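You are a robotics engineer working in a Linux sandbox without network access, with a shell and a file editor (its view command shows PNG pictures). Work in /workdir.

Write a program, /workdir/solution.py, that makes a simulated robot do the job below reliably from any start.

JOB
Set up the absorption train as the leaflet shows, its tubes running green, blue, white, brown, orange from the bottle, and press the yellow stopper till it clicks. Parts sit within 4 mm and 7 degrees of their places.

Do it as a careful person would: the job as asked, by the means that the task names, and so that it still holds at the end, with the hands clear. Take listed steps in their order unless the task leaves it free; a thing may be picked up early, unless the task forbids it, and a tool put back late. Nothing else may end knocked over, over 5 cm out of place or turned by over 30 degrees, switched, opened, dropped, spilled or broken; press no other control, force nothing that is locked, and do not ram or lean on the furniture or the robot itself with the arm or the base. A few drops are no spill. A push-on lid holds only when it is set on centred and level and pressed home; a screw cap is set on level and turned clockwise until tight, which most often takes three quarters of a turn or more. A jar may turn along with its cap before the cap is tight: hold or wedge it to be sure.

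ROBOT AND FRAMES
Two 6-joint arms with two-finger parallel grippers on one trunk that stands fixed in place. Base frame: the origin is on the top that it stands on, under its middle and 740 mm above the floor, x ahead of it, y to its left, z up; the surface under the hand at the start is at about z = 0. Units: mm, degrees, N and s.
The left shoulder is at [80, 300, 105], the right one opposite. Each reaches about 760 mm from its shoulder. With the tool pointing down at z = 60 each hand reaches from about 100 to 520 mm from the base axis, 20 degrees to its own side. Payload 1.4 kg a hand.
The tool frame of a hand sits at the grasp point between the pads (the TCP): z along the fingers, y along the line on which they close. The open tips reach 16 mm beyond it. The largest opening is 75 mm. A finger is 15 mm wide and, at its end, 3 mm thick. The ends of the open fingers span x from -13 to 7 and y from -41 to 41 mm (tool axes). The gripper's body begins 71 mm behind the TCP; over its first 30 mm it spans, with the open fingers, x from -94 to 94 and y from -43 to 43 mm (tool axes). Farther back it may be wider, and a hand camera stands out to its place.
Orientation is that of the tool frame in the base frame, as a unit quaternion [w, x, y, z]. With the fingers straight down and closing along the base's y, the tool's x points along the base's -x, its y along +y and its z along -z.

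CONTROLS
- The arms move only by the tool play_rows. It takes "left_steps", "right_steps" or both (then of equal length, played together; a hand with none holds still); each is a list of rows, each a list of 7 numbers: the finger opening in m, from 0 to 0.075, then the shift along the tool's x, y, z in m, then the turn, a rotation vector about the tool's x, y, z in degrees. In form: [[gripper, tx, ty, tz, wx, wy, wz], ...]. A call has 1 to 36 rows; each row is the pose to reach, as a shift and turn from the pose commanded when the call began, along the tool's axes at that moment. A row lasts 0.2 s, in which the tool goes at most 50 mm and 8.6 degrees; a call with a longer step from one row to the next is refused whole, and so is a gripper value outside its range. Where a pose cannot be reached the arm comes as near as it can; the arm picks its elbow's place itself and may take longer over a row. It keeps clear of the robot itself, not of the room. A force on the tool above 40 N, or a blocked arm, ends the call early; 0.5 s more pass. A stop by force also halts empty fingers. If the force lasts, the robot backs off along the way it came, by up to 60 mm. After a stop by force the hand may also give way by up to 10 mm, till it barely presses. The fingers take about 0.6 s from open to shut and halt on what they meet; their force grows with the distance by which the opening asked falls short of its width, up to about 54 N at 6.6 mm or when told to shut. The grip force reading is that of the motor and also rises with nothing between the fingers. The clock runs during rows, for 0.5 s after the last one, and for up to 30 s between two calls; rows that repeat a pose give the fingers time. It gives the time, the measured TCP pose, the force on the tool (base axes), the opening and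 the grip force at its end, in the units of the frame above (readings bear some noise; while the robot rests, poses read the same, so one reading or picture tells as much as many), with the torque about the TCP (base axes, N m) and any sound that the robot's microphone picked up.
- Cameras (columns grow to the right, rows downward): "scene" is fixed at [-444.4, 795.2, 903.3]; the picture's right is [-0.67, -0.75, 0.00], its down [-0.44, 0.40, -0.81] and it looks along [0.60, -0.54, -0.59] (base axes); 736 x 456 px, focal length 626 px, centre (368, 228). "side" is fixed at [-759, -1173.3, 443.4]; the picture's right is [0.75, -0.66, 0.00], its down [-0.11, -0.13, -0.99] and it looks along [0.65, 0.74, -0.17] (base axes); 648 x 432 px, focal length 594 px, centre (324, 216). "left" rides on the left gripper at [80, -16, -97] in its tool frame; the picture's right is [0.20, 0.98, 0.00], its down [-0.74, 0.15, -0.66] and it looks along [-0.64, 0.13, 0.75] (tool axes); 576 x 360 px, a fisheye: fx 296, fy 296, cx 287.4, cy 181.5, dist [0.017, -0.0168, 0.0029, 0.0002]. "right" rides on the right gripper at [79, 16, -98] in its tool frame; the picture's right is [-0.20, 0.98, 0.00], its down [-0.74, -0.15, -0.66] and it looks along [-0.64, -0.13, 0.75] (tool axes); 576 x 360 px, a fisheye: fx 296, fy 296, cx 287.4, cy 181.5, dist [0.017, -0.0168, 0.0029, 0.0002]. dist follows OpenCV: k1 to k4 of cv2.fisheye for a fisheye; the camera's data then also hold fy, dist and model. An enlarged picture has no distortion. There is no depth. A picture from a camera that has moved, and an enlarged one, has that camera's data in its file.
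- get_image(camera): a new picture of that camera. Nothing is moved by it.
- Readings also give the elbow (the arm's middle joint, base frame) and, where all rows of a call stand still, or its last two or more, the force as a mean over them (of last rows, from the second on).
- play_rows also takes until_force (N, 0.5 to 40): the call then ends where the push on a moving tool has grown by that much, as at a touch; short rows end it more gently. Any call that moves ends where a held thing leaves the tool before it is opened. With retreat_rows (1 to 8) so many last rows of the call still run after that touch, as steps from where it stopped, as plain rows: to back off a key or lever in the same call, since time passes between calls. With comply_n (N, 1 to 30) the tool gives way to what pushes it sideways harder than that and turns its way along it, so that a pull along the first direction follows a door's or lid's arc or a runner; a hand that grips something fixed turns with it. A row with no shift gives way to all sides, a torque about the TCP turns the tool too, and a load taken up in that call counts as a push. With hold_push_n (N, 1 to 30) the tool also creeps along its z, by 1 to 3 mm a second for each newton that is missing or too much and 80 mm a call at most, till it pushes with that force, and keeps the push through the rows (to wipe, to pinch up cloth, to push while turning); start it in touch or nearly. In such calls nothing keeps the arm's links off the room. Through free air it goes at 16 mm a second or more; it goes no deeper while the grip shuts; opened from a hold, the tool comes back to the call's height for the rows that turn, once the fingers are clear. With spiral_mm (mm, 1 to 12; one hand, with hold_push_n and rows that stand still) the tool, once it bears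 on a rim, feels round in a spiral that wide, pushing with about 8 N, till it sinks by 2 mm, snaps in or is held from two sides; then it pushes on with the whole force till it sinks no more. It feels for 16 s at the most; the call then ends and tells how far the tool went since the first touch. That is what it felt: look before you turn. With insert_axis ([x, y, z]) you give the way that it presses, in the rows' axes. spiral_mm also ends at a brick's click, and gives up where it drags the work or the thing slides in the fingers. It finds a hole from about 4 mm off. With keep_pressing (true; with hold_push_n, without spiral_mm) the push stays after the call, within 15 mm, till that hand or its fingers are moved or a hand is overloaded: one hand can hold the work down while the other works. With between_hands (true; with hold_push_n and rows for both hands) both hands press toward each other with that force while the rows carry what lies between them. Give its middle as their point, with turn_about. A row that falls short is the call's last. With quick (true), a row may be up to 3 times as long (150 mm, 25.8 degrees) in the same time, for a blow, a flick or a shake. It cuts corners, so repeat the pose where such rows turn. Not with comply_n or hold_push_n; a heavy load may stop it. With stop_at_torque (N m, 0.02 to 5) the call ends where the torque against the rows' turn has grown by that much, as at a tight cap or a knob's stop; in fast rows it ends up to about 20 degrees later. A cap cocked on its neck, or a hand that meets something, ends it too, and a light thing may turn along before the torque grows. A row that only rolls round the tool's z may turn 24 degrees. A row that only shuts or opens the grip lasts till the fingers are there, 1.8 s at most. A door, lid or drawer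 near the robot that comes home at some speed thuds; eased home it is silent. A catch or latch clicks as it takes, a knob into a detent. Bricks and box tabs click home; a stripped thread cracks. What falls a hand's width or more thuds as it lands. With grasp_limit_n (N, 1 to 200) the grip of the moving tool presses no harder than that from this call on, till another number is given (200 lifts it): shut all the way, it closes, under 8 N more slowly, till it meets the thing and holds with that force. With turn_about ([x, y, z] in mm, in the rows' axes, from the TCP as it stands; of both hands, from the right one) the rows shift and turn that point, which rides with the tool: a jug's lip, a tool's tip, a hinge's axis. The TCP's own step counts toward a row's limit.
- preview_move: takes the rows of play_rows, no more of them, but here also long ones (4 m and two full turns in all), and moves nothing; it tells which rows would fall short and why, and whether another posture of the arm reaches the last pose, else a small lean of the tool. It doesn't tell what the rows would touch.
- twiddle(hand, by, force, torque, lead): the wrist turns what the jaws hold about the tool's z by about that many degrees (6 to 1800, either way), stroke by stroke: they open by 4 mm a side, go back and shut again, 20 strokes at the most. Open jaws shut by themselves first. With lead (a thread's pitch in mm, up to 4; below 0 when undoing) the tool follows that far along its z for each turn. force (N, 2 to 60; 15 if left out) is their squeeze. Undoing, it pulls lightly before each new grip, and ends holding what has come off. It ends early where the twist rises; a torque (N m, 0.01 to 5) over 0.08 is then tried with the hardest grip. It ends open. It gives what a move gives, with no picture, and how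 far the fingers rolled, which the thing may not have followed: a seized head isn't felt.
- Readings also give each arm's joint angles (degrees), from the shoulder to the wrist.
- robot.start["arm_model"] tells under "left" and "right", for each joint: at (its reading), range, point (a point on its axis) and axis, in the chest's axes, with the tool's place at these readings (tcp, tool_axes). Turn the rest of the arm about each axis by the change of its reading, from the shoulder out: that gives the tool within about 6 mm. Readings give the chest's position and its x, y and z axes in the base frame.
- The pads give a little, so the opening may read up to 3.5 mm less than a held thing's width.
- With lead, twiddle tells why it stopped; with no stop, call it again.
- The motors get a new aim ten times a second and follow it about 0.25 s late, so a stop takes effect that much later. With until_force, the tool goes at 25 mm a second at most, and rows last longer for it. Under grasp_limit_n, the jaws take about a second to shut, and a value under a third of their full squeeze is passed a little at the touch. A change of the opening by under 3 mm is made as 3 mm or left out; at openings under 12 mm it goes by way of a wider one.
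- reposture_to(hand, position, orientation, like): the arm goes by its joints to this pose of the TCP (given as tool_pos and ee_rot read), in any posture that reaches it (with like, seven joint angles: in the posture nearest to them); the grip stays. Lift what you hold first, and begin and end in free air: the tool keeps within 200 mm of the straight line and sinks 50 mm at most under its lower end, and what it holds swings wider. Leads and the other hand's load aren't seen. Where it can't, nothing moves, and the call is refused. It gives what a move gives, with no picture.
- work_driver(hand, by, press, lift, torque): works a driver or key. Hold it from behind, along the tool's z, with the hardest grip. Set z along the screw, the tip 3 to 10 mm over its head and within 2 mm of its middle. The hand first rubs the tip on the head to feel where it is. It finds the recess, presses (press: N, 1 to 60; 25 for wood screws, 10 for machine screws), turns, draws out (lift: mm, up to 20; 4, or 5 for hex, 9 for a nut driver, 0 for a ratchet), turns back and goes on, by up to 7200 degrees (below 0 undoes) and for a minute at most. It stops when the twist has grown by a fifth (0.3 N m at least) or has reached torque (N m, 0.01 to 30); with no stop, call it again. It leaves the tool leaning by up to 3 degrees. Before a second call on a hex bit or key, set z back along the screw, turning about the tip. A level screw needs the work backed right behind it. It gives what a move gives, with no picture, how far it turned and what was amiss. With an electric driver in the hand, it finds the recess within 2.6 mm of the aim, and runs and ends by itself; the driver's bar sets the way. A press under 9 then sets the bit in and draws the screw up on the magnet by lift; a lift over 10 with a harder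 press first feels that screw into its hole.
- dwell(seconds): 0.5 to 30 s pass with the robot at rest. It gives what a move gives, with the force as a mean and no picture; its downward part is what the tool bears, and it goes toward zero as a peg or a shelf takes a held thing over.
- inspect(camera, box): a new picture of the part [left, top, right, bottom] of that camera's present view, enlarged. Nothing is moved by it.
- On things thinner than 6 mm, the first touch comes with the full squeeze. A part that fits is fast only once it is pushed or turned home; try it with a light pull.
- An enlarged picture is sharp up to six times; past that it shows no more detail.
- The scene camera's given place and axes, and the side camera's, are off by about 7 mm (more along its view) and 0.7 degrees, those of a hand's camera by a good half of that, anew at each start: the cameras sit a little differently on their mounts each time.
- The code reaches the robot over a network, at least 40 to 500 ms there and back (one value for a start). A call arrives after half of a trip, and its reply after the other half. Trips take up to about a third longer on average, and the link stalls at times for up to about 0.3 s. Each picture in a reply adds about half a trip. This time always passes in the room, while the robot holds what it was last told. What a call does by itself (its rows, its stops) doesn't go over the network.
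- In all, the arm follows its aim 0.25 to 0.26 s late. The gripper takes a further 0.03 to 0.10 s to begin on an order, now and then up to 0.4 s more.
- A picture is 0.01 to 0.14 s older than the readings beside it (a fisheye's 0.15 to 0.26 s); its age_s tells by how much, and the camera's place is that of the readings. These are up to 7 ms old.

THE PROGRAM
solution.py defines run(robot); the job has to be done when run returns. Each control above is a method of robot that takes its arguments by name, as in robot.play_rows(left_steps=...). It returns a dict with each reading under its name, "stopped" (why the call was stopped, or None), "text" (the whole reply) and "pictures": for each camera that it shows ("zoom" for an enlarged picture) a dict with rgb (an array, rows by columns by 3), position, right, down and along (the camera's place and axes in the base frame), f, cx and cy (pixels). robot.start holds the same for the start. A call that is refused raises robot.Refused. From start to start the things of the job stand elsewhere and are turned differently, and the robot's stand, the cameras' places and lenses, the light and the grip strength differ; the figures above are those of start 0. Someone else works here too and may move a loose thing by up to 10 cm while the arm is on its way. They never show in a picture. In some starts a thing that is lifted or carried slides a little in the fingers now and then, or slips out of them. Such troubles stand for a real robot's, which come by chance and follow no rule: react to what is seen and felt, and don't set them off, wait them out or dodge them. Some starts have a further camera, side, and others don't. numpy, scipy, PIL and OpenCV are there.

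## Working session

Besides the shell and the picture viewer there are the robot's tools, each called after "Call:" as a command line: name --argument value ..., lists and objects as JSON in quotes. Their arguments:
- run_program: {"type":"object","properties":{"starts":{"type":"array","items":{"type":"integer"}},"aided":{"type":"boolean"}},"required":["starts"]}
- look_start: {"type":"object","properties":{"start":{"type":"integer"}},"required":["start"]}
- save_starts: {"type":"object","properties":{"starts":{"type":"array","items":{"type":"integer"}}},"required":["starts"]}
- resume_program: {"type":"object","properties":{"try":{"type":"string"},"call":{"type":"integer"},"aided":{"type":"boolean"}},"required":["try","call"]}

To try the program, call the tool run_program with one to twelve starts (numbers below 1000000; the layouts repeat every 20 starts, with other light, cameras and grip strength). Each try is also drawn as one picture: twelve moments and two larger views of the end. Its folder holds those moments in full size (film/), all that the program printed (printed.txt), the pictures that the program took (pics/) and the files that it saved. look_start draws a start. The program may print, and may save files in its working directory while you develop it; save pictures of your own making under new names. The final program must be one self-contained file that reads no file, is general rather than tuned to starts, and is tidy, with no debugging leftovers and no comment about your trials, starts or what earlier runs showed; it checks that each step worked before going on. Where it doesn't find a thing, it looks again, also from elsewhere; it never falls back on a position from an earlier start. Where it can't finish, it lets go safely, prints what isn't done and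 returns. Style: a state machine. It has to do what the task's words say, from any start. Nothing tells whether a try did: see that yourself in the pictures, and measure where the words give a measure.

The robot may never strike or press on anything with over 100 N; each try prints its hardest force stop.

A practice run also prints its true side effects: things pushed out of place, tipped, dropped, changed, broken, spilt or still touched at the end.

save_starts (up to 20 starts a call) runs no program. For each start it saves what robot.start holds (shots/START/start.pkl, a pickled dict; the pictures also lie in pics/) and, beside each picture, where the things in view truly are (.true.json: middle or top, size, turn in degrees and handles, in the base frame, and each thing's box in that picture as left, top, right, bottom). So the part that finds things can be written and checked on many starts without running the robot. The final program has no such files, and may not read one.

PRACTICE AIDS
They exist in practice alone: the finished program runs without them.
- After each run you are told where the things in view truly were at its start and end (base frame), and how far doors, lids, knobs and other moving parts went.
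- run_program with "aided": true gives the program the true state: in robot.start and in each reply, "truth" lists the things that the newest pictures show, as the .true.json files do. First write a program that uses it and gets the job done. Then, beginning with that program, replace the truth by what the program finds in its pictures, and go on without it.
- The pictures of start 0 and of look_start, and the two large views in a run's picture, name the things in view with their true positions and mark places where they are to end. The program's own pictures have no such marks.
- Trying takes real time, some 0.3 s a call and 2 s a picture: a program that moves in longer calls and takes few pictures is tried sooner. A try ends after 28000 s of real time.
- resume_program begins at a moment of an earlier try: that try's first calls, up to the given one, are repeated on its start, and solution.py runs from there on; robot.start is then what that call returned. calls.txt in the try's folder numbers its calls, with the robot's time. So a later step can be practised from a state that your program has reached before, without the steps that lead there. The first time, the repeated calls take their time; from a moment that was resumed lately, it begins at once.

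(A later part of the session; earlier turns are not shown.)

```bash
cd /workdir && cat src/a_geometry.py src/b_shapes.py src/c_vision.py
```

```text
"""Set up the absorption train as the leaflet shows.

The arms' readings are some millimetres and degrees off, so all fine work is
done by sight.  Edge models of the kit are fitted to the hand cameras'
pictures, and one Kalman filter holds the places of all things together with
the errors of both arms.  A state machine takes the parts one by one:
look, grasp, carry, align, insert, release, check.

Units are mm, degrees and N.  Poses are 4 x 4 matrices.
"""
import contextlib
import enum
import functools
import itertools

import cv2
import numpy as np
from numpy.linalg import inv, norm
from scipy.linalg import block_diag
from scipy.spatial import ConvexHull, cKDTree
from scipy.spatial.transform import Rotation

RANDOM = np.random.default_rng(0)
UP = np.array([0.0, 0.0, 1.0])


# ----------------------------------------------------------------- geometry

def pose(rotation, position):
    matrix = np.eye(4)
    matrix[:3, :3] = Rotation.from_matrix(rotation).as_matrix()
    matrix[:3, 3] = position
    return matrix


def exp(steps):
    """Pose (or poses) from a shift and a rotation vector."""
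    steps = np.asarray(steps, float)
    matrix = np.zeros(steps.shape[:-1] + (4, 4))
    matrix[..., :3, :3] = Rotation.from_rotvec(steps[..., 3:], degrees=True).as_matrix()
    matrix[..., :3, 3] = steps[..., :3]
    matrix[..., 3, 3] = 1
    return matrix


def log(matrix):
    turned = Rotation.from_matrix(matrix[..., :3, :3]).as_rotvec(degrees=True)
    return np.concatenate([matrix[..., :3, 3], turned], axis=-1)


def shift(x=0.0, y=0.0, z=0.0):
    return exp([x, y, z, 0, 0, 0])


def turn(x=0.0, y=0.0, z=0.0):
    return exp([0, 0, 0, x, y, z])


def rotate(matrix, vectors):
    return vectors @ np.swapaxes(matrix[..., :3, :3], -1, -2)


def apply(matrix, points):
    return rotate(matrix, points) + matrix[..., None, :3, 3]


def unit(vectors):
    return vectors / (norm(vectors, axis=-1, keepdims=True) + 1e-9)


def angle(a, b):
    return np.degrees(np.arccos(np.clip(unit(a) @ unit(b), -1, 1)))


def heading(vector):
    return np.degrees(np.arctan2(vector[1], vector[0]))


def difference(a, b):
    """Shift and turn, in base axes, that take the pose a to the pose b."""
    return np.r_[b[:3, 3] - a[:3, 3], log(b @ inv(a))[3:]]


def displaced(matrix, step):
    """The pose moved by a shift and a turn in base axes."""
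    return pose(exp(step)[:3, :3] @ matrix[:3, :3], matrix[:3, 3] + step[:3])


def between(a, b, stride, swing, ease=0):
    """Poses on the straight way from a to b, without a; ease more of them make the ends gentle."""
    step = log(inv(a) @ b)
    count = int(max(norm(step[:3]) / stride, norm(step[3:]) / swing)) + 1
    done = (np.arange(1, count + ease + 1)[:, None] - np.arange(ease + 1)).clip(0, count)
    return a @ exp(done.mean(1, keepdims=True) / count * step)


def pointing(azimuth, tilt):
    """The tool leaning from straight down toward an azimuth, its fingers closing level."""
    return turn(z=azimuth) @ turn(y=180 - tilt)


# ------------------------------------------------------- models of the things

# What grows across an edge toward its inner side, as weights of red, green and blue.
ANY = (0.0, 0.0, 0.0)
LIGHT = (0.58, 0.58, 0.58)
DARK = (-0.58, -0.58, -0.58)
RED = (0.8, -0.5, -0.3)

ROUND = 32
PITCH = 50.0            # from slot to slot in the rack, and from plug to plug on a bridge
NECK = 19.0             # from the middle of a tube or the bottle to either socket
HEIGHT = 120.0          # of a tube and of the bottle
PLUG = 12.0             # how far a plug goes into a socket
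RACK_FLOOR, RACK_TOP = 17.0, 81.0
RACK_LEDGE = 34.0       # height of the lower guide plate over the floor of the rack
TRAY_FLOOR, STAND_TOP, CUP_TOP = 4.0, 53.5, 17.0
STAND_SLOTS = [shift(46.0 * i, 0, TRAY_FLOOR) for i in range(-2, 3)]
BRIDGE_CUPS = [(58, -85), (58, -25), (-58, -85), (-58, -25), (-58, 35)]
GUARD_CUP, FUNNEL_CUP, STOPPER_CUP = (50, 95), (-50, 95), (58, 35)


def circle(radius, z, x=0.0, y=0.0):
    around = np.arange(ROUND) * 2 * np.pi / ROUND
    return np.c_[x + radius * np.cos(around), y + radius * np.sin(around), np.full(ROUND, z)]


def rectangle(length, width, z, x=0.0, y=0.0):
    corners = np.array([(-1, -1, 0), (1, -1, 0), (1, 1, 0), (-1, 1, 0)])
    return corners * (length / 2, width / 2, 0) + (x, y, z)


class Piece:
    """A convex solid.  With a cue its outline is an edge to look for, except between seam points."""

    def __init__(self, points, cue=None, seams=None, hides=True):
        self.points = np.asarray(points, float)
        self.cue, self.hides = cue, hides
        self.seams = np.zeros(len(self.points), int) if seams is None else seams
        self.centre = (self.points.max(0) + self.points.min(0)) / 2
        self.radius = norm(self.points - self.centre, axis=1).max()
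        self.planes = np.unique(ConvexHull(self.points).equations.round(3), axis=0)

    def outline(self, eye):
        """The outline seen from the eye, counter-clockwise, as starts and ends of segments."""
        along = unit(self.centre - eye)
        right = unit(np.cross(along, (0.013, 0.021, 1)))
        seen = (self.points - eye) @ np.c_[right, np.cross(right, along), along]
        if seen[:, 2].min() < 5:
            return np.zeros((0, 3)), np.zeros((0, 3))
        first = cv2.convexHull(np.float32(1000 * seen[:, :2] / seen[:, 2:]), returnPoints=False)[:, 0]
        second = np.roll(first, -1)
        real = (self.seams[first] == 0) | (self.seams[first] != self.seams[second])
        return self.points[first[real]], self.points[second[real]]

    def blocks(self, eye, points):
        """For each point, whether the piece lies between it and the eye."""
        height = self.planes[:, :3] @ eye + self.planes[:, 3] + 0.1
        rate = (points - eye) @ self.planes[:, :3].T
        crossing = -height / np.where(np.abs(rate) < 1e-9, 1e-9, rate)
        enters = np.where(rate < 0, crossing, 0).max(1)
        leaves = np.where(rate >= 0, crossing, 1).min(1)
        return enters < np.minimum(leaves, 0.997)


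def lathe(profile, cue=None, x=0.0, y=0.0, place=np.eye(4), seams=(), hides=True):
    """A convex turned solid from (height, radius) pairs; seams are rings that show no edge."""
    points = np.vstack([circle(radius, z, x, y) for z, radius in profile])
    marks = np.repeat([i + 1 if i in seams else 0 for i in range(len(profile))], ROUND)
    return Piece(apply(place, points), cue, marks, hides)


def block(length, width, low, high, cue=None, x=0.0, y=0.0, corner=0.0, bevel=0.0, hides=True):
    """A box with rounded upright corners and bevelled top and bottom."""
    layers = [(low, bevel), (low + 0.3 * bevel, 0.3 * bevel), (low + bevel, 0),
              (high - bevel, 0), (high - 0.3 * bevel, 0.3 * bevel), (high, bevel)]
    points = [circle(corner - inset, z, cx, cy)[::2] for z, inset in layers
              for cx, cy, _ in rectangle(length - 2 * corner, width - 2 * corner, 0, x, y)]
    points = np.unique(np.vstack(points).round(3), axis=0)
    return Piece(points[ConvexHull(points).vertices], cue, hides=hides)


def cover(pieces, gap):
    """Points that cover the surfaces of the pieces, about a gap apart."""
    found = []
    for piece in pieces:
        for corners in piece.points[ConvexHull(piece.points).simplices]:
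            n = int(1.5 * norm(corners - np.roll(corners, 1, 0), axis=1).max() / gap) + 1
            i, j = np.triu_indices(n + 1)
            found.append(np.c_[i, j - i, n - j] / n @ corners)
    found = np.vstack(found)
    found = found[np.argsort(-norm(found - found.mean(0), axis=1))]
    return found[np.unique(np.floor(found / gap) @ (1, 1e3, 1e6), return_index=True)[1]]


class Shape:
    """Convex pieces, and closed level lines (with their cues) that show from above."""

    def __init__(self, pieces, lines=()):
        self.pieces, self.lines = list(pieces), list(lines)

    def __add__(self, other):
        return Shape(self.pieces + other.pieces, self.lines + other.lines)

    def edges(self, eye, spacing):
        """Rows of point, direction and cue along the edges, an angle of spacing (rad) apart."""
        runs = [(*piece.outline(eye), piece.cue) for piece in self.pieces if piece.cue]
        runs += [(line, np.roll(line, -1, 0), cue) for line, cue in self.lines if eye[2] > line[0, 2] + 8]
        rows = [np.zeros((0, 9))]
        for start, end, cue in runs:
            reach = np.r_[0, np.cumsum(norm(unit(end - eye) - unit(start - eye), axis=1))]
            marks = np.arange(spacing / 2, reach[-1], spacing)
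            i = np.searchsorted(reach, marks) - 1
            share = (marks - reach[i]) / (reach[i + 1] - reach[i])
            step = end[i] - start[i]
            rows.append(np.c_[start[i] + share[:, None] * step, unit(step), np.tile(cue, (len(i), 1))])
        return np.vstack(rows)

    def skin(self):
        return cover(self.pieces, 5)


def socket(top, y=0.0):
    return Shape([lathe([(top - 14, 10.5), (top, 10.5)], ANY, y=y, seams=[1])],
                 [(circle(10.5, top, y=y), LIGHT), (circle(8.3, top, y=y), DARK)])


def plug(cue, x=0.0):
    return Shape([lathe([(0, 5.45), (3, 6.65), (PLUG, 6.65)], cue, x, seams=[2]),
                  lathe([(PLUG, 9.45), (21.15, 9.45), (22, 8.6)], cue, x)])


def tube_shape():
    limbs = [lathe([(27, 8), (106, 8)], ANY, y=y, seams=[0, 1]) for y in (-NECK, NECK)]
    bend = Piece([point for a in range(0, 181, 30)
                  for point in apply(shift(z=27) @ turn(x=-a), circle(8, 0, y=NECK)[::4])])
    return Shape(limbs + [bend]) + socket(HEIGHT, -NECK) + socket(HEIGHT, NECK)


def bottle_shape():
    body = block(40.3, 62.4, 0, 86.5, ANY, corner=5.3, bevel=3.3, hides=False)
    filling = block(34, 56, 2.5, 18.6, LIGHT, corner=4, bevel=3)
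    necks = [lathe([(92, 8.6), (106, 8.6)], ANY, y=y, seams=[0, 1], hides=False) for y in (-NECK, NECK)]
    return Shape([body, filling] + necks) + socket(HEIGHT, -NECK) + socket(HEIGHT, NECK)


def bridge_shape():
    sleeve = lathe([(-15, 6.45), (15, 6.45)], RED, place=shift(z=44.1) @ turn(y=90))
    legs = [Piece(np.vstack([circle(4, 34, x), circle(4, 40, x), circle(4, 48, 0.7 * x)]))
            for x in (-PITCH / 2, PITCH / 2)]
    legs += [lathe([(22, 4), (34, 4)], ANY, x, seams=[0, 1]) for x in (-PITCH / 2, PITCH / 2)]
    return Shape([sleeve] + legs) + plug(RED, -PITCH / 2) + plug(RED, PITCH / 2)


def funnel_shape():
    bulb = lathe([(40, 4), (62, 17), (78.7, 17), (88, 10.7)], ANY, seams=[0, 3])
    cock = lathe([(-13.3, 4.1), (13.3, 4.1)], place=shift(z=33) @ turn(y=90))
    return Shape([bulb, cock, lathe([(22, 4), (40, 4)])]) + plug(DARK) + socket(104)


def guard_shape():
    return Shape([lathe([(22, 5.6), (30, 8.8), (70, 8.8), (76, 4.1)], ANY, seams=[0]),
                  lathe([(76, 3.4), (88, 3.4)], ANY, seams=[0])]) + plug(DARK)


def stopper_shape():
    return Shape([lathe([(22, 8), (30.2, 8), (31, 7.2)], ANY, seams=[0])]) + plug(ANY)


def rack_shape():
    holes = [rectangle(41.2, 63.4, RACK_TOP, -2.5 * PITCH)]
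    holes += [rectangle(17, 55, RACK_TOP, (i - 1.5) * PITCH) for i in range(5)]
    return Shape([block(315.8, 79.8, RACK_FLOOR, RACK_TOP), block(324, 100, 0, 15, DARK, corner=2, bevel=1.5)],
                 [(hole, DARK) for hole in holes] + [(rectangle(315.8, 79.8, RACK_TOP), LIGHT)])


def stand_shape():
    holes = [(rectangle(18.3, 56.5, STAND_TOP, slot[0, 3]), ANY) for slot in STAND_SLOTS]
    return Shape([block(225, 80, TRAY_FLOOR, STAND_TOP),
                  block(250.4, 260.6, 0, 9, DARK, y=-50, corner=12, bevel=2, hides=False)],
                 holes + [(rectangle(225.4, 80.4, STAND_TOP), ANY)])


def tray_shape():
    spots = [(x + side * PITCH / 2, y) for x, y in BRIDGE_CUPS for side in (-1, 1)]
    spots += [GUARD_CUP, FUNNEL_CUP, STOPPER_CUP]
    cups = [lathe([(TRAY_FLOOR, 11), (CUP_TOP, 11)], DARK, x, y, seams=[1]) for x, y in spots]
    return Shape(cups + [block(250, 260, 0, 9, DARK, corner=12, bevel=2, hides=False)])


TUBE, BOTTLE, BRIDGE = tube_shape(), bottle_shape(), bridge_shape()
FUNNEL, GUARD, STOPPER = funnel_shape(), guard_shape(), stopper_shape()
RACK, STAND, TRAY = rack_shape(), stand_shape(), tray_shape()
SOFT = (TUBE, BRIDGE)   # these are gripped by their rubber, and look a few per cent thinner while held

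# A finger as (x, thickness, z) in tool axes, from its tip back.
FINGER = [[(6, 2.8, 15), (-6.1, 2.8, 15), (6.1, 6.3, -5), (-23, 6.3, -5)],
          [(6.1, 6.3, -5), (-23, 6.3, -5), (9, 24, -62), (-62, 10, -62)]]
HAND_BODY = [block(70, 96, -95, -71, x=-10), lathe([(-200, 33), (-92, 33)]), block(80, 70, -215, -135, x=-45)]


class Fingers(Shape):
    """A hand at a given opening.  The fingertips' edges tie its camera to the tool."""

    def __init__(self, opening):
        self.half = opening / 2
        super().__init__(Piece([(x, side * (self.half + y), z) for x, thick, z in part for y in (0, thick)])
                         for part in FINGER for side in (-1, 1))

    def edges(self, eye, spacing):
        corners = np.array([(6.1, 6.3, -5), (6, 2.8, 15), (6, 0, 15), (-6.1, 0, 15), (-31.7, 0.7, -15)])
        rows = []
        for side in (-1, 1):
            line = (corners + (0, self.half, 0)) * (1, side, 1)
            for start, end, count in zip(line, line[1:], (12, 3, 6, 16)):
                points = start + (np.arange(count)[:, None] + 0.5) / count * (end - start)
                rows.append(np.c_[points, np.tile(np.r_[side * unit(end - start), DARK], (count, 1))])
        return np.vstack(rows)


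FINGER_SKIN, BODY_SKIN = cover(Fingers(0).pieces[1::2], 5), cover(HAND_BODY, 14)
CAMERA_SKIN = cover([lathe([(-22, 14), (3, 14)])], 7)
TRUNK_SKIN = cover([lathe([(0, 50), (500, 35)])] + [lathe([(0, 50), (110, 50)], x=60, y=y) for y in (-300, 300)], 10)


# ------------------------------------------------------------------- vision

class Shot:
    """A picture with its camera, and the fitting of edge models to it."""

    def __init__(self, picture):
        self.rgb, self.focal = picture["rgb"], picture["f"]
        self.middle = np.array([picture["cx"], picture["cy"]]) - 0.5
        self.bend = picture["dist"] if picture.get("model") == "fisheye" else None
        self.place = pose(np.c_[picture["right"], picture["down"], picture["along"]], picture["position"])
        self.size = np.array(self.rgb.shape[1::-1])
        image = np.float32(self.rgb)
        self.image = image / (cv2.GaussianBlur(image.mean(2), (0, 0), 10)[..., None] + 30)
        self.sharp = cv2.GaussianBlur(self.image, (0, 0), 0.9)
        grain = np.median(norm(self.sharp[:, 1:] - self.sharp[:, :-1], axis=2))
        self.faint = max(0.008, 1.3 * grain)
        self.slopes = {}

    def pixels(self, points):
        if self.bend is None:
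            return points[..., :2] / np.maximum(points[..., 2:], 1) * self.focal + self.middle
        aside = np.hypot(points[..., :1], points[..., 1:2]) + 1e-6
        off_axis = np.minimum(np.arctan2(aside, points[..., 2:]), 1.5)
        square = off_axis * off_axis
        k1, k2, k3, k4 = map(float, self.bend)
        bent = off_axis * (1 + square * (k1 + square * (k2 + square * (k3 + square * k4))))
        return points[..., :2] * (bent * self.focal / aside) + self.middle

    def inside(self, pixels, margin=3):
        x, y = pixels[..., 0], pixels[..., 1]
        return (x > margin) & (y > margin) & (x < self.size[0] - 1 - margin) & (y < self.size[1] - 1 - margin)

    def project(self, view, edges):
        """Pixels of the edge points and their inward normals, for one view or many."""
        points = apply(view, edges[:, :3])
        pixels = self.pixels(points)
        along = unit(self.pixels(points + 0.3 * rotate(view, edges[:, 3:6])) - pixels)
        return pixels, along[..., ::-1] * (1, -1)

    @staticmethod
    def response(change, cues):
        """How much a change of colour looks like the expected edge."""
        signed = np.einsum("...c,...c->...", change, cues)
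        return np.where(cues.any(-1), signed, np.sqrt(np.einsum("...c,...c->...", change, change)))

    def score(self, views, edges, blur):
        """For each view, how well the edges lie on the picture's at this blur (0 to 1)."""
        if blur not in self.slopes:
            soft = cv2.GaussianBlur(self.image, (0, 0), blur)
            self.slopes[blur] = np.stack(np.gradient(soft, axis=(1, 0)), axis=2) * np.float32(blur ** 0.8)
        cues, scores = np.float32(edges[:, 6:]), []
        for part in np.array_split(views, len(views) * len(edges) // 100000 + 1):
            pixels, normals = self.project(part, edges)
            seen = self.inside(pixels)
            x, y = np.moveaxis(np.int32(pixels * seen[..., None] + 0.5), -1, 0)
            slope, normals = self.slopes[blur][y, x], np.float32(normals)
            across = slope[..., 0, :] * normals[..., :1] + slope[..., 1, :] * normals[..., 1:]
            along = slope[..., 0, :] * normals[..., 1:] - slope[..., 1, :] * normals[..., :1]
            clear = np.maximum(self.response(across, cues) - 1.5 * np.abs(self.response(along, cues)), 0)
            scores.append((seen * clear / (clear + 2.5 * self.faint)).mean(1))
        return np.concatenate(scores)

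    def edges_near(self, pixels, normals, cues, reach):
        """Offsets along each normal to the few strongest edges, and how clear these are (0 to 1)."""
        offsets = np.arange(-reach - 1, reach + 1.01, 0.5)
        grid = np.float32(pixels[:, None] + offsets[:, None] * normals[:, None])
        aside = np.float32(normals[:, None, ::-1] * (1, -1))
        profile = np.mean([cv2.remap(self.sharp, grid + np.float32(k) * aside, None, cv2.INTER_LINEAR,
                                     borderMode=cv2.BORDER_REPLICATE) for k in (-2, -1, 0, 1, 2)], axis=0)
        slope = self.response(profile[:, 2:] - profile[:, :-2], cues[:, None])
        before, here, after = slope[:, :-2], slope[:, 1:-1], slope[:, 2:]
        peaks = np.where((here >= before) & (here > after), np.maximum(here, 0), 0)
        fine = np.clip(0.25 * (before - after) / np.minimum(before - 2 * here + after, -1e-9), -0.25, 0.25)
        best = np.arange(len(pixels))[:, None], np.argsort(-peaks)[:, :2 + int(reach / 6)]
        clearness = np.clip(peaks[best] / self.faint - 0.7, 0, 1) * self.inside(pixels)[:, None]
        return (offsets[2:-2] + fine)[best], clearness

    def sensitivity(self, views, step, edges):
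        """How far each edge point moves along its normal with each part of the step."""
        pixels, normals = self.project(views(step), edges)
        moved = self.pixels(apply(views(step + 0.01 * np.eye(len(step))), edges[:, :3]))
        return pixels, normals, ((moved - pixels) * normals).sum(-1).T / 0.01

    def search(self, views, doubt, edges):
        """The likeliest few steps within the covariance doubt; views turns steps into the model's views."""
        edges = edges[::len(edges) // 110 + 1]
        _, _, slopes = self.sensitivity(views, np.zeros(len(doubt)), edges)
        grip = slopes.T @ slopes / len(edges)
        spreads = np.sqrt(np.abs(np.linalg.eigvals(grip @ doubt)))
        blurs = [blur for blur in (6.0, 3.0) if spreads.max() > 2.2 * blur] + [1.5]
        count = int(np.clip(60 * np.prod(1 + spreads / blurs[0]), 500, 50000))
        steps = 1.2 * RANDOM.normal(size=(count, len(doubt))) @ np.linalg.cholesky(doubt).T
        weight = inv(doubt)

        def merit(tried, blur):
            return self.score(views(tried), edges, blur) - 0.002 * ((tried @ weight) * tried).sum(1)

        keep = 60 if count > 10000 else 14
        steps = steps[np.argsort(-merit(steps, blurs[0]))[:keep]]
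        for blur in blurs:
            for stride in (0.8, 0.5, 0.3):
                spread = np.linalg.cholesky(inv(weight + grip / blur ** 2)) * stride
                tried = steps[:, None] + RANDOM.normal(size=(len(steps), 30, len(doubt))) @ spread.T
                tried[:, 0] = steps
                merits = merit(np.vstack(tried), blur).reshape(len(steps), -1)
                steps = tried[np.arange(len(steps)), merits.argmax(1)]
            steps = steps[np.argsort(-merits.max(1))[:max(8, len(steps) // 2)]]
        distinct = []
        for step in steps:
            if all((step - other) @ grip @ (step - other) > 4 for other in distinct):
                distinct.append(step)
        return distinct[:3]

    def agree(self, views, weight, step, edges, reach, starts):
        """The best of several robust fits, begun round the step, to the edges within reach (px)."""
        pixels, normals, slopes = self.sensitivity(views, step, edges)
        offsets, clearness = self.edges_near(pixels, normals, edges[:, 6:], reach)
        spread = np.linalg.cholesky(inv(weight + slopes.T @ slopes / len(edges) / (0.17 * reach) ** 2))
        changes = RANDOM.normal(size=(starts, len(step))) @ spread.T * (np.arange(starts) > 0)[:, None]
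        for width in np.geomspace(0.3 * reach, 0.7, 8):
            misses = offsets - (changes @ slopes.T)[..., None]
            trusts = clearness / (1 + (misses / width) ** 2) ** 2
            trusts *= 2 * (trusts == trusts.max(-1, keepdims=True))
            information = slopes.T * trusts.sum(-1)[:, None] @ slopes + weight
            pulls = (trusts * offsets).sum(-1) @ slopes - weight @ step
            changes = np.linalg.solve(information, pulls[..., None])[..., 0]
        steps, found = step + changes, (clearness * np.exp(-misses ** 2)).max(-1)
        best = np.argmax(found.sum(1) - 0.5 * ((steps @ weight) * steps).sum(1))
        return steps[best], inv(information[best]), found[best].mean(), found[best].sum()

    def polish(self, views, doubt, step, edges_at):
        """Fit closely.  Gives the step, its covariance, and the share and number of edge points found."""
        for reach, starts in ((self.focal ** 0.7 / 9, 40), (4, 8), (2.5, 1)):
            edges = edges_at(views(step))
            if len(edges) < 12:
                return step, doubt, 0.0, 0
            step, *quality = self.agree(views, inv(doubt), step, edges, reach, starts)
        return step, *quality

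    def colours(self, points):
        """The colours at those of the points (camera axes) that are in the picture."""
        pixels = self.pixels(points)
        x, y = np.int32(pixels[self.inside(pixels)] + 0.5).T
        return self.rgb[y, x]
```

```bash
cd /workdir && cat src/d_arm.py src/e_world.py
```

```text
# --------------------------------------------------------------------- arms

JOINTS = [0, 1, 3, 4, 5, 6]
STIFFNESS = np.array([80, 80, 80, 10, 10, 10])      # N m per radian that a joint is held back
MOST_LEAD = np.array([8, 8, 12, 2.5, 2.5, 2.5])     # by which the tool trails its command in free air
WIDE_OPEN = 75.0
BULGES = np.array([(80, 0, -97), (0, 0, -85), (0, 0, 0)])       # camera, body and fingers, in the tool's frame
BERTHS = np.array([72, 100, 90])                                # how far these keep from the arm's own upper arm
APART = 150                                                     # and, with the wrist, from the other arm's upright


class Chain:
    """Kinematics of one arm, for many postures at once."""

    def __init__(self, start, side):
        model = start["arm_model"][side]
        chest = pose(np.transpose(start["chest axes"]), start["chest position"])
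        self.zero = np.array(model["at"])[JOINTS]
        self.limits = np.array(model["range"])[JOINTS]
        self.points = apply(chest, np.array(model["point"])[JOINTS])
        self.axes = unit(rotate(chest, np.array(model["axis"])[JOINTS]))
        self.tool = chest @ pose(np.transpose(model["tool_axes"]), model["tcp"])
        self.foot = self.points[0] * (1, 1, 0)

    def forward(self, angles):
        """Tool poses, and the points and axes of the joints."""
        link, points, axes = np.tile(np.eye(4), (len(angles), 1, 1)), [], []
        for point, axis, turned in zip(self.points, self.axes, (angles - self.zero).T):
            points.append(link[:, :3, :3] @ point + link[:, :3, 3])
            axes.append(link[:, :3, :3] @ axis)
            joint = exp(np.outer(turned, np.r_[0, 0, 0, axis]))
            joint[:, :3, 3] = point - joint[:, :3, :3] @ point
            link = link @ joint
        return link @ self.tool, np.stack(points, 1), np.stack(axes, 1)

    def solve(self, goals):
        """Joint angles for the poses, and how many degrees they keep from the limits (below 0: out of reach)."""
        wrist = goals[:, :3, 3] - 165 * goals[:, :3, 2]
        outward = heading((goals[:, :3, 3] + 3 * wrist - 4 * self.foot).T)
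        roll = (outward - heading(goals[:, :3, 1].T) + 270) % 360 - 180
        sense = self.axes[0, 2]
        angles = np.tile([0.0, 20, 70, 55, 90, 0], (len(goals), 1))
        angles[:, 0], angles[:, 5] = sense * outward, sense * np.clip(roll, -110, 110)
        for _ in range(22):
            tools, points, axes = self.forward(angles)
            turned = Rotation.from_matrix(goals[:, :3, :3] @ tools[:, :3, :3].swapaxes(1, 2)).as_rotvec()
            error = np.c_[goals[:, :3, 3] - tools[:, :3, 3], 200 * turned]
            if np.abs(error).max() < 0.05:
                break
            slopes = np.concatenate([np.cross(axes, tools[:, None, :3, 3] - points), 200 * axes], axis=2)
            step = np.linalg.solve(slopes @ slopes.swapaxes(1, 2) + 30 * np.eye(6), slopes @ error[..., None])[..., 0]
            angles += np.degrees(step / np.maximum(1, np.abs(step).max(1, keepdims=True) / 0.35))
        return angles, np.where(norm(error, axis=1) < 1, self.room(angles), -30)

    def room(self, angles):
        """About how many degrees the arm keeps from its joints' limits, from full stretch and from both upper arms."""
        tools, points, _ = self.forward(angles)
        bulges = apply(tools, BULGES)
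        spots, upper = bulges - points[:, 1:2], unit(points[:, 2:3] - points[:, 1:2])
        gaps = norm(spots - (spots * upper).sum(-1, keepdims=True).clip(0, 260) * upper, axis=2) - BERTHS
        apart = norm(np.hstack([bulges, points[:, 3:]])[..., :2] - self.foot[:2] * (1, -1), axis=2) - APART
        slack = norm(points[:, [1, 3]] - points[:, 2:3], axis=2).sum(1) - norm(points[:, 3] - points[:, 1], axis=1) - 6
        return np.c_[angles - self.limits[:, 0], self.limits[:, 1] - angles, gaps / 2, apart / 2, slack / 2].min(1)

    def bearing(self, angles, force):
        """The joint angles to command for a tool that is held up at these angles to bear down with the force."""
        tools, points, axes = self.forward(angles)
        torques = np.cross(axes, tools[:, None, :3, 3] - points)[..., 2] * -force / 1000
        return angles + np.degrees(torques / STIFFNESS)

    def loads(self, angles):
        """Rough torques (N m) of the arm's own weight about its joints."""
        tools, points, axes = self.forward(angles)
        ends = np.concatenate([points[:, 1:], (tools[:, :3, 3] - 50 * tools[:, :3, 2])[:, None]], axis=1)
        middles, torques = (points + ends) / 2, np.zeros(angles.shape)
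        for link, mass in enumerate((0, 1.3, 1.0, 0.4, 0.35, 0.6)):
            levers = middles[:, link, None] - points[:, :link + 1]
            torques[:, :link + 1] += (np.cross(levers, (0, 0, -0.0098 * mass)) * axes[:, :link + 1]).sum(-1)
        return torques


class Arm:
    """An arm's readings, and the errors that lie between them and the truth."""

    BASE, OFFSET, SAG, MOUNT, REST = slice(0, 6), slice(6, 12), slice(12, 18), slice(18, 24), slice(24, 30)
    DOUBT = np.r_[6, 6, 6, 0.3, 0.3, 0.3, 1.5, 1.5, 1.5, 2.5, 2.5, 2.5, 0, 0.2, 0.2, 0.8, 0.8, 0,
                  4, 4, 4, 0.25, 0.25, 0.25, 0.8, 0.8, 0.8, 0.3, 0.3, 0.3]
    parent = None

    def __init__(self, start, side):
        self.name, self.chain = side, Chain(start, side)
        self.errors = np.zeros(len(self.DOUBT))
        self.take(start)
        self.fisheye = Shot(start["pictures"][side])
        self.lens, self.command = inv(self.read) @ self.fisheye.place, self.read
        self.opening, self.seen_at, self.lead = WIDE_OPEN, self.angles, np.zeros(6)

    def take(self, reply):
        w, x, y, z = reply[self.name + "_ee_rot"]
        self.read = pose(Rotation.from_quat([x, y, z, w]).as_matrix(), reply[self.name + "_tool_pos"])
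        self.angles = np.array(reply[self.name + "_joint angles"])[JOINTS]
        self.width, self.still = reply[self.name + "_width"], False

    def learn_lead(self):
        """Note by how much the command has to lead the tool in free air."""
        self.lead = np.clip(0.35 * self.lead + 0.65 * difference(self.read, self.command), -MOST_LEAD, MOST_LEAD)

    def truth(self, reads, angles):
        """Where the tool truly is at these readings."""
        bent = angles + self.errors[self.OFFSET] + self.errors[self.SAG] * self.chain.loads(angles)
        correction = self.chain.forward(bent)[0] @ inv(self.chain.forward(angles)[0])
        return exp(self.errors[self.BASE]) @ correction @ reads @ exp(self.errors[self.REST])

    def readings_for(self, goals):
        """The readings that put the tool truly at the goals, and the room left in the joints."""
        reads = inv(self.place() @ inv(self.read)) @ goals
        for _ in range(2):
            angles, room = self.chain.solve(reads)
            reads = reads @ inv(self.truth(reads, angles)) @ goals
        return reads, room

    def place(self):
        return self.truth(self.read[None], self.angles[None])[0]

    def eye(self):
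        """The camera in the tool's frame."""
        return displaced(self.lens, self.errors[self.MOUNT])

    def nudge(self, step):
        self.errors = self.errors + step

    def hull(self, opening):
        """Points on the hand's surface, in the tool's frame."""
        finger, camera = FINGER_SKIN + (0, opening / 2, 0), apply(self.eye(), CAMERA_SKIN)
        stalk = np.linspace(camera.mean(0), (25, 0, -135), 12)
        return np.vstack([finger, finger * (1, -1, 1), BODY_SKIN, camera, stalk])


# -------------------------------------------------------------- world model

PICTURE_DOUBT = np.array([0.12, 0.12, 0.35, 0.2, 0.2, 0.1])     # of one fit, in camera axes
FOUND = 0.42                                                    # share of a model's edges that must show


class Thing:
    """Something with a shape, posed in the frame of its parent: a holder, a hand or the table (None)."""

    def __init__(self, name, shape, parent, local):
        self.name, self.shape, self.parent, self.local = name, shape, parent, local
        self.slides = None      # what it may do between the pads while it is held

    def place(self):
        return self.local if self.parent is None else self.parent.place() @ self.local

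    def skin(self):
        return apply(self.place(), self.shape.skin)

    def nudge(self, step):
        self.local = self.local @ exp(step)

    def lineage(self):
        return [self] + (self.parent.lineage() if isinstance(self.parent, Thing) else [self.parent] * bool(self.parent))


class World:
    """The arms and the things, with one covariance over all their errors."""

    def __init__(self, arms):
        self.arms, self.things, self.slots = arms, [], {}
        self.doubt = np.zeros((0, 0))
        self.unknown_below = 135.0
        for arm in arms:
            arm.fingers = Thing("fingers", None, arm, np.eye(4))
            self.reset(arm, arm.DOUBT)
            self.reset(arm.fingers, np.zeros(6))

    def reset(self, owner, sigmas):
        """Forget what is known of the owner's errors, down to these standard deviations."""
        if owner not in self.slots:
            self.slots[owner] = np.arange(len(sigmas)) + len(self.doubt)
            self.doubt = np.pad(self.doubt, (0, len(sigmas)))
        slots = self.slots[owner]
        self.doubt[slots], self.doubt[:, slots] = 0, 0
        self.loosen(owner, sigmas)

    def loosen(self, owner, sigmas, pivot=0.0):
        """Allow for a further change; a thing turns about the height pivot on its axis."""
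        spread = np.diag(np.array(sigmas, float))
        spread[0, 4], spread[1, 3] = -np.radians(sigmas[4]) * pivot, np.radians(sigmas[3]) * pivot
        self.doubt[np.ix_(self.slots[owner], self.slots[owner])] += spread @ spread.T

    def put(self, thing, parent, local, sigmas, pivot=0.0):
        thing.parent, thing.local = parent, local
        if thing not in self.things:
            self.things.append(thing)
        self.reset(thing, np.zeros(6))
        self.loosen(thing, sigmas, pivot)
        return thing

    def arm_moved(self, arm):
        """The unexplained rest of an arm's error fades as its posture changes."""
        kept = np.exp(-max(norm(arm.angles - arm.seen_at), 0.5) / 30)
        slots = self.slots[arm][arm.REST]
        arm.errors[arm.REST] *= kept
        self.doubt[slots] *= kept
        self.doubt[:, slots] *= kept
        self.doubt[slots, slots] += (1 - kept ** 2) * arm.DOUBT[arm.REST] ** 2
        arm.seen_at = arm.angles

    @staticmethod
    def view(arm, thing):
        """The thing in the frame of the arm's camera."""
        if thing.parent is arm:
            return inv(arm.eye()) @ thing.local
        return inv(arm.place() @ arm.eye()) @ thing.place()

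    def screens(self, arm, thing):
        """Every piece that may hide the thing from the arm's camera, each with its pose there."""
        solids = [(self.view(arm, other), other.shape.pieces) for other in self.things if other is not thing]
        solids.append((inv(arm.eye()), Fingers(arm.width + 1).pieces + HAND_BODY[:1]))
        return [(view, [piece for piece in pieces if piece.hides]) for view, pieces in solids]

    @staticmethod
    def unhidden(points, screens):
        """Which of the points (camera axes) have no piece before them."""
        shown, rays = np.ones(len(points), bool), unit(points)
        for view, pieces in screens:
            back = inv(view)
            local = apply(back, points)
            for piece in pieces:
                centre = view[:3, :3] @ piece.centre + view[:3, 3]
                near = shown & (centre @ centre - (rays @ centre) ** 2 < piece.radius ** 2)
                if near.any():
                    shown[near] = ~piece.blocks(back[:3, 3], local[near])
        return shown

    def edges(self, shot, thing, view, screens, anywhere=False):
        """The edge points of the thing, and of what it holds if asked anywhere, that show in this view."""
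        members = [other for other in self.things if other.parent is thing] if anywhere else []
        parts = [(np.eye(4), thing.shape)] + [(other.local, other.shape) for other in members]
        rows = []
        for local, shape in parts:
            found = shape.edges(inv(view @ local)[:3, 3], 5 / shot.focal)
            rows.append(np.c_[apply(local, found[:, :3]), rotate(local, found[:, 3:6]), found[:, 6:]])
        rows = np.vstack(rows)
        if screens is not None:
            rows = rows[shot.inside(shot.pixels(apply(view, rows[:, :3])))]
        own = [(view @ local, [piece for piece in shape.pieces if piece.hides]) for local, shape in parts]
        return rows[self.unhidden(apply(view, rows[:, :3]), own + (screens or []))]

    def dependence(self, arm, thing):
        """The errors on which the camera's view of the thing depends, and how much it does on each."""
        view, owners, slopes = self.view(arm, thing), list(dict.fromkeys([arm] + thing.lineage())), []
        for owner in owners:
            for step in 0.01 * np.eye(len(self.slots[owner])):
                owner.nudge(step)
                slopes.append(log(inv(view) @ self.view(arm, thing)) / 0.01)
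                owner.nudge(-step)
        return np.concatenate([self.slots[owner] for owner in owners]), np.transpose(slopes)

    def fit(self, arm, shot, thing, doubt, screens, anywhere):
        """The step that lays the thing on the picture, its covariance, and the share and number of edges found."""
        view, wider = self.view(arm, thing), block_diag(doubt, 1)
        pinched = thing.parent is arm and thing.shape in SOFT
        squash = inv(thing.local) @ np.diag([0, -0.02, 0, 0]) @ thing.local * pinched

        def views(steps):
            return view @ exp(steps[..., :6]) @ (np.eye(4) + (1.5 + steps[..., 6, None, None]) * squash)

        def edges_at(tried):
            return self.edges(shot, thing, tried, screens, anywhere)

        edges = self.edges(shot, thing, view, None if anywhere else screens, anywhere)
        fits = [shot.polish(views, wider, step, edges_at) for step in shot.search(views, wider, edges)]
        step, left, share, count = max(fits, key=lambda fit: fit[2] * fit[3] - 0.5 * fit[0] @ inv(wider) @ fit[0])
        likely = count >= 14 and step[:6] @ inv(doubt) @ step[:6] < 60
        return step[:6], left[:6, :6], share * likely, count * likely

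    def locate(self, arm, shot, thing, anywhere=False, least=FOUND):
        """Fit the thing to the picture and take that in.  Gives the share of its edges that showed, or 0."""
        view, (slots, slopes) = self.view(arm, thing), self.dependence(arm, thing)
        screens = self.screens(arm, thing)[-1 if anywhere else 0:] if thing in self.things else []
        edges = self.edges(shot, thing, view, None if anywhere else screens, anywhere)
        if len(edges) < 12:
            return 0.0
        centre = shift(*apply(view, edges[:, :3]).mean(0))
        scale = np.r_[np.full(3, centre[2, 3] / 140), 1, 1, 1]
        bias = log(inv(view) @ centre @ exp(np.diag(PICTURE_DOUBT * scale)) @ inv(centre) @ view)
        doubt = slopes @ self.doubt[np.ix_(slots, slots)] @ slopes.T + bias.T @ bias
        step, left, share, count = self.fit(arm, shot, thing, doubt, screens, anywhere)
        if thing.parent is arm and thing in self.things and share < 0.8:
            sliding = thing.slides.T @ thing.slides
            slid = self.fit(arm, shot, thing, doubt + sliding, screens, anywhere)
            if slid[2] > max(share + 0.06, least) and slid[3] > count:
                (step, left, share, count), doubt = slid, doubt + sliding
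                self.doubt[np.ix_(self.slots[thing], self.slots[thing])] += sliding
        if share < least:
            return 0.0
        gain = self.doubt[:, slots] @ slopes.T @ inv(doubt)
        self.doubt = self.doubt - gain @ (doubt - left) @ gain.T
        expected = view @ exp(slopes @ gain[slots] @ step)
        for _ in range(2):
            for owner, own in self.slots.items():
                owner.nudge(gain[own] @ step)
            step = log(inv(self.view(arm, thing)) @ expected)
        return share
```

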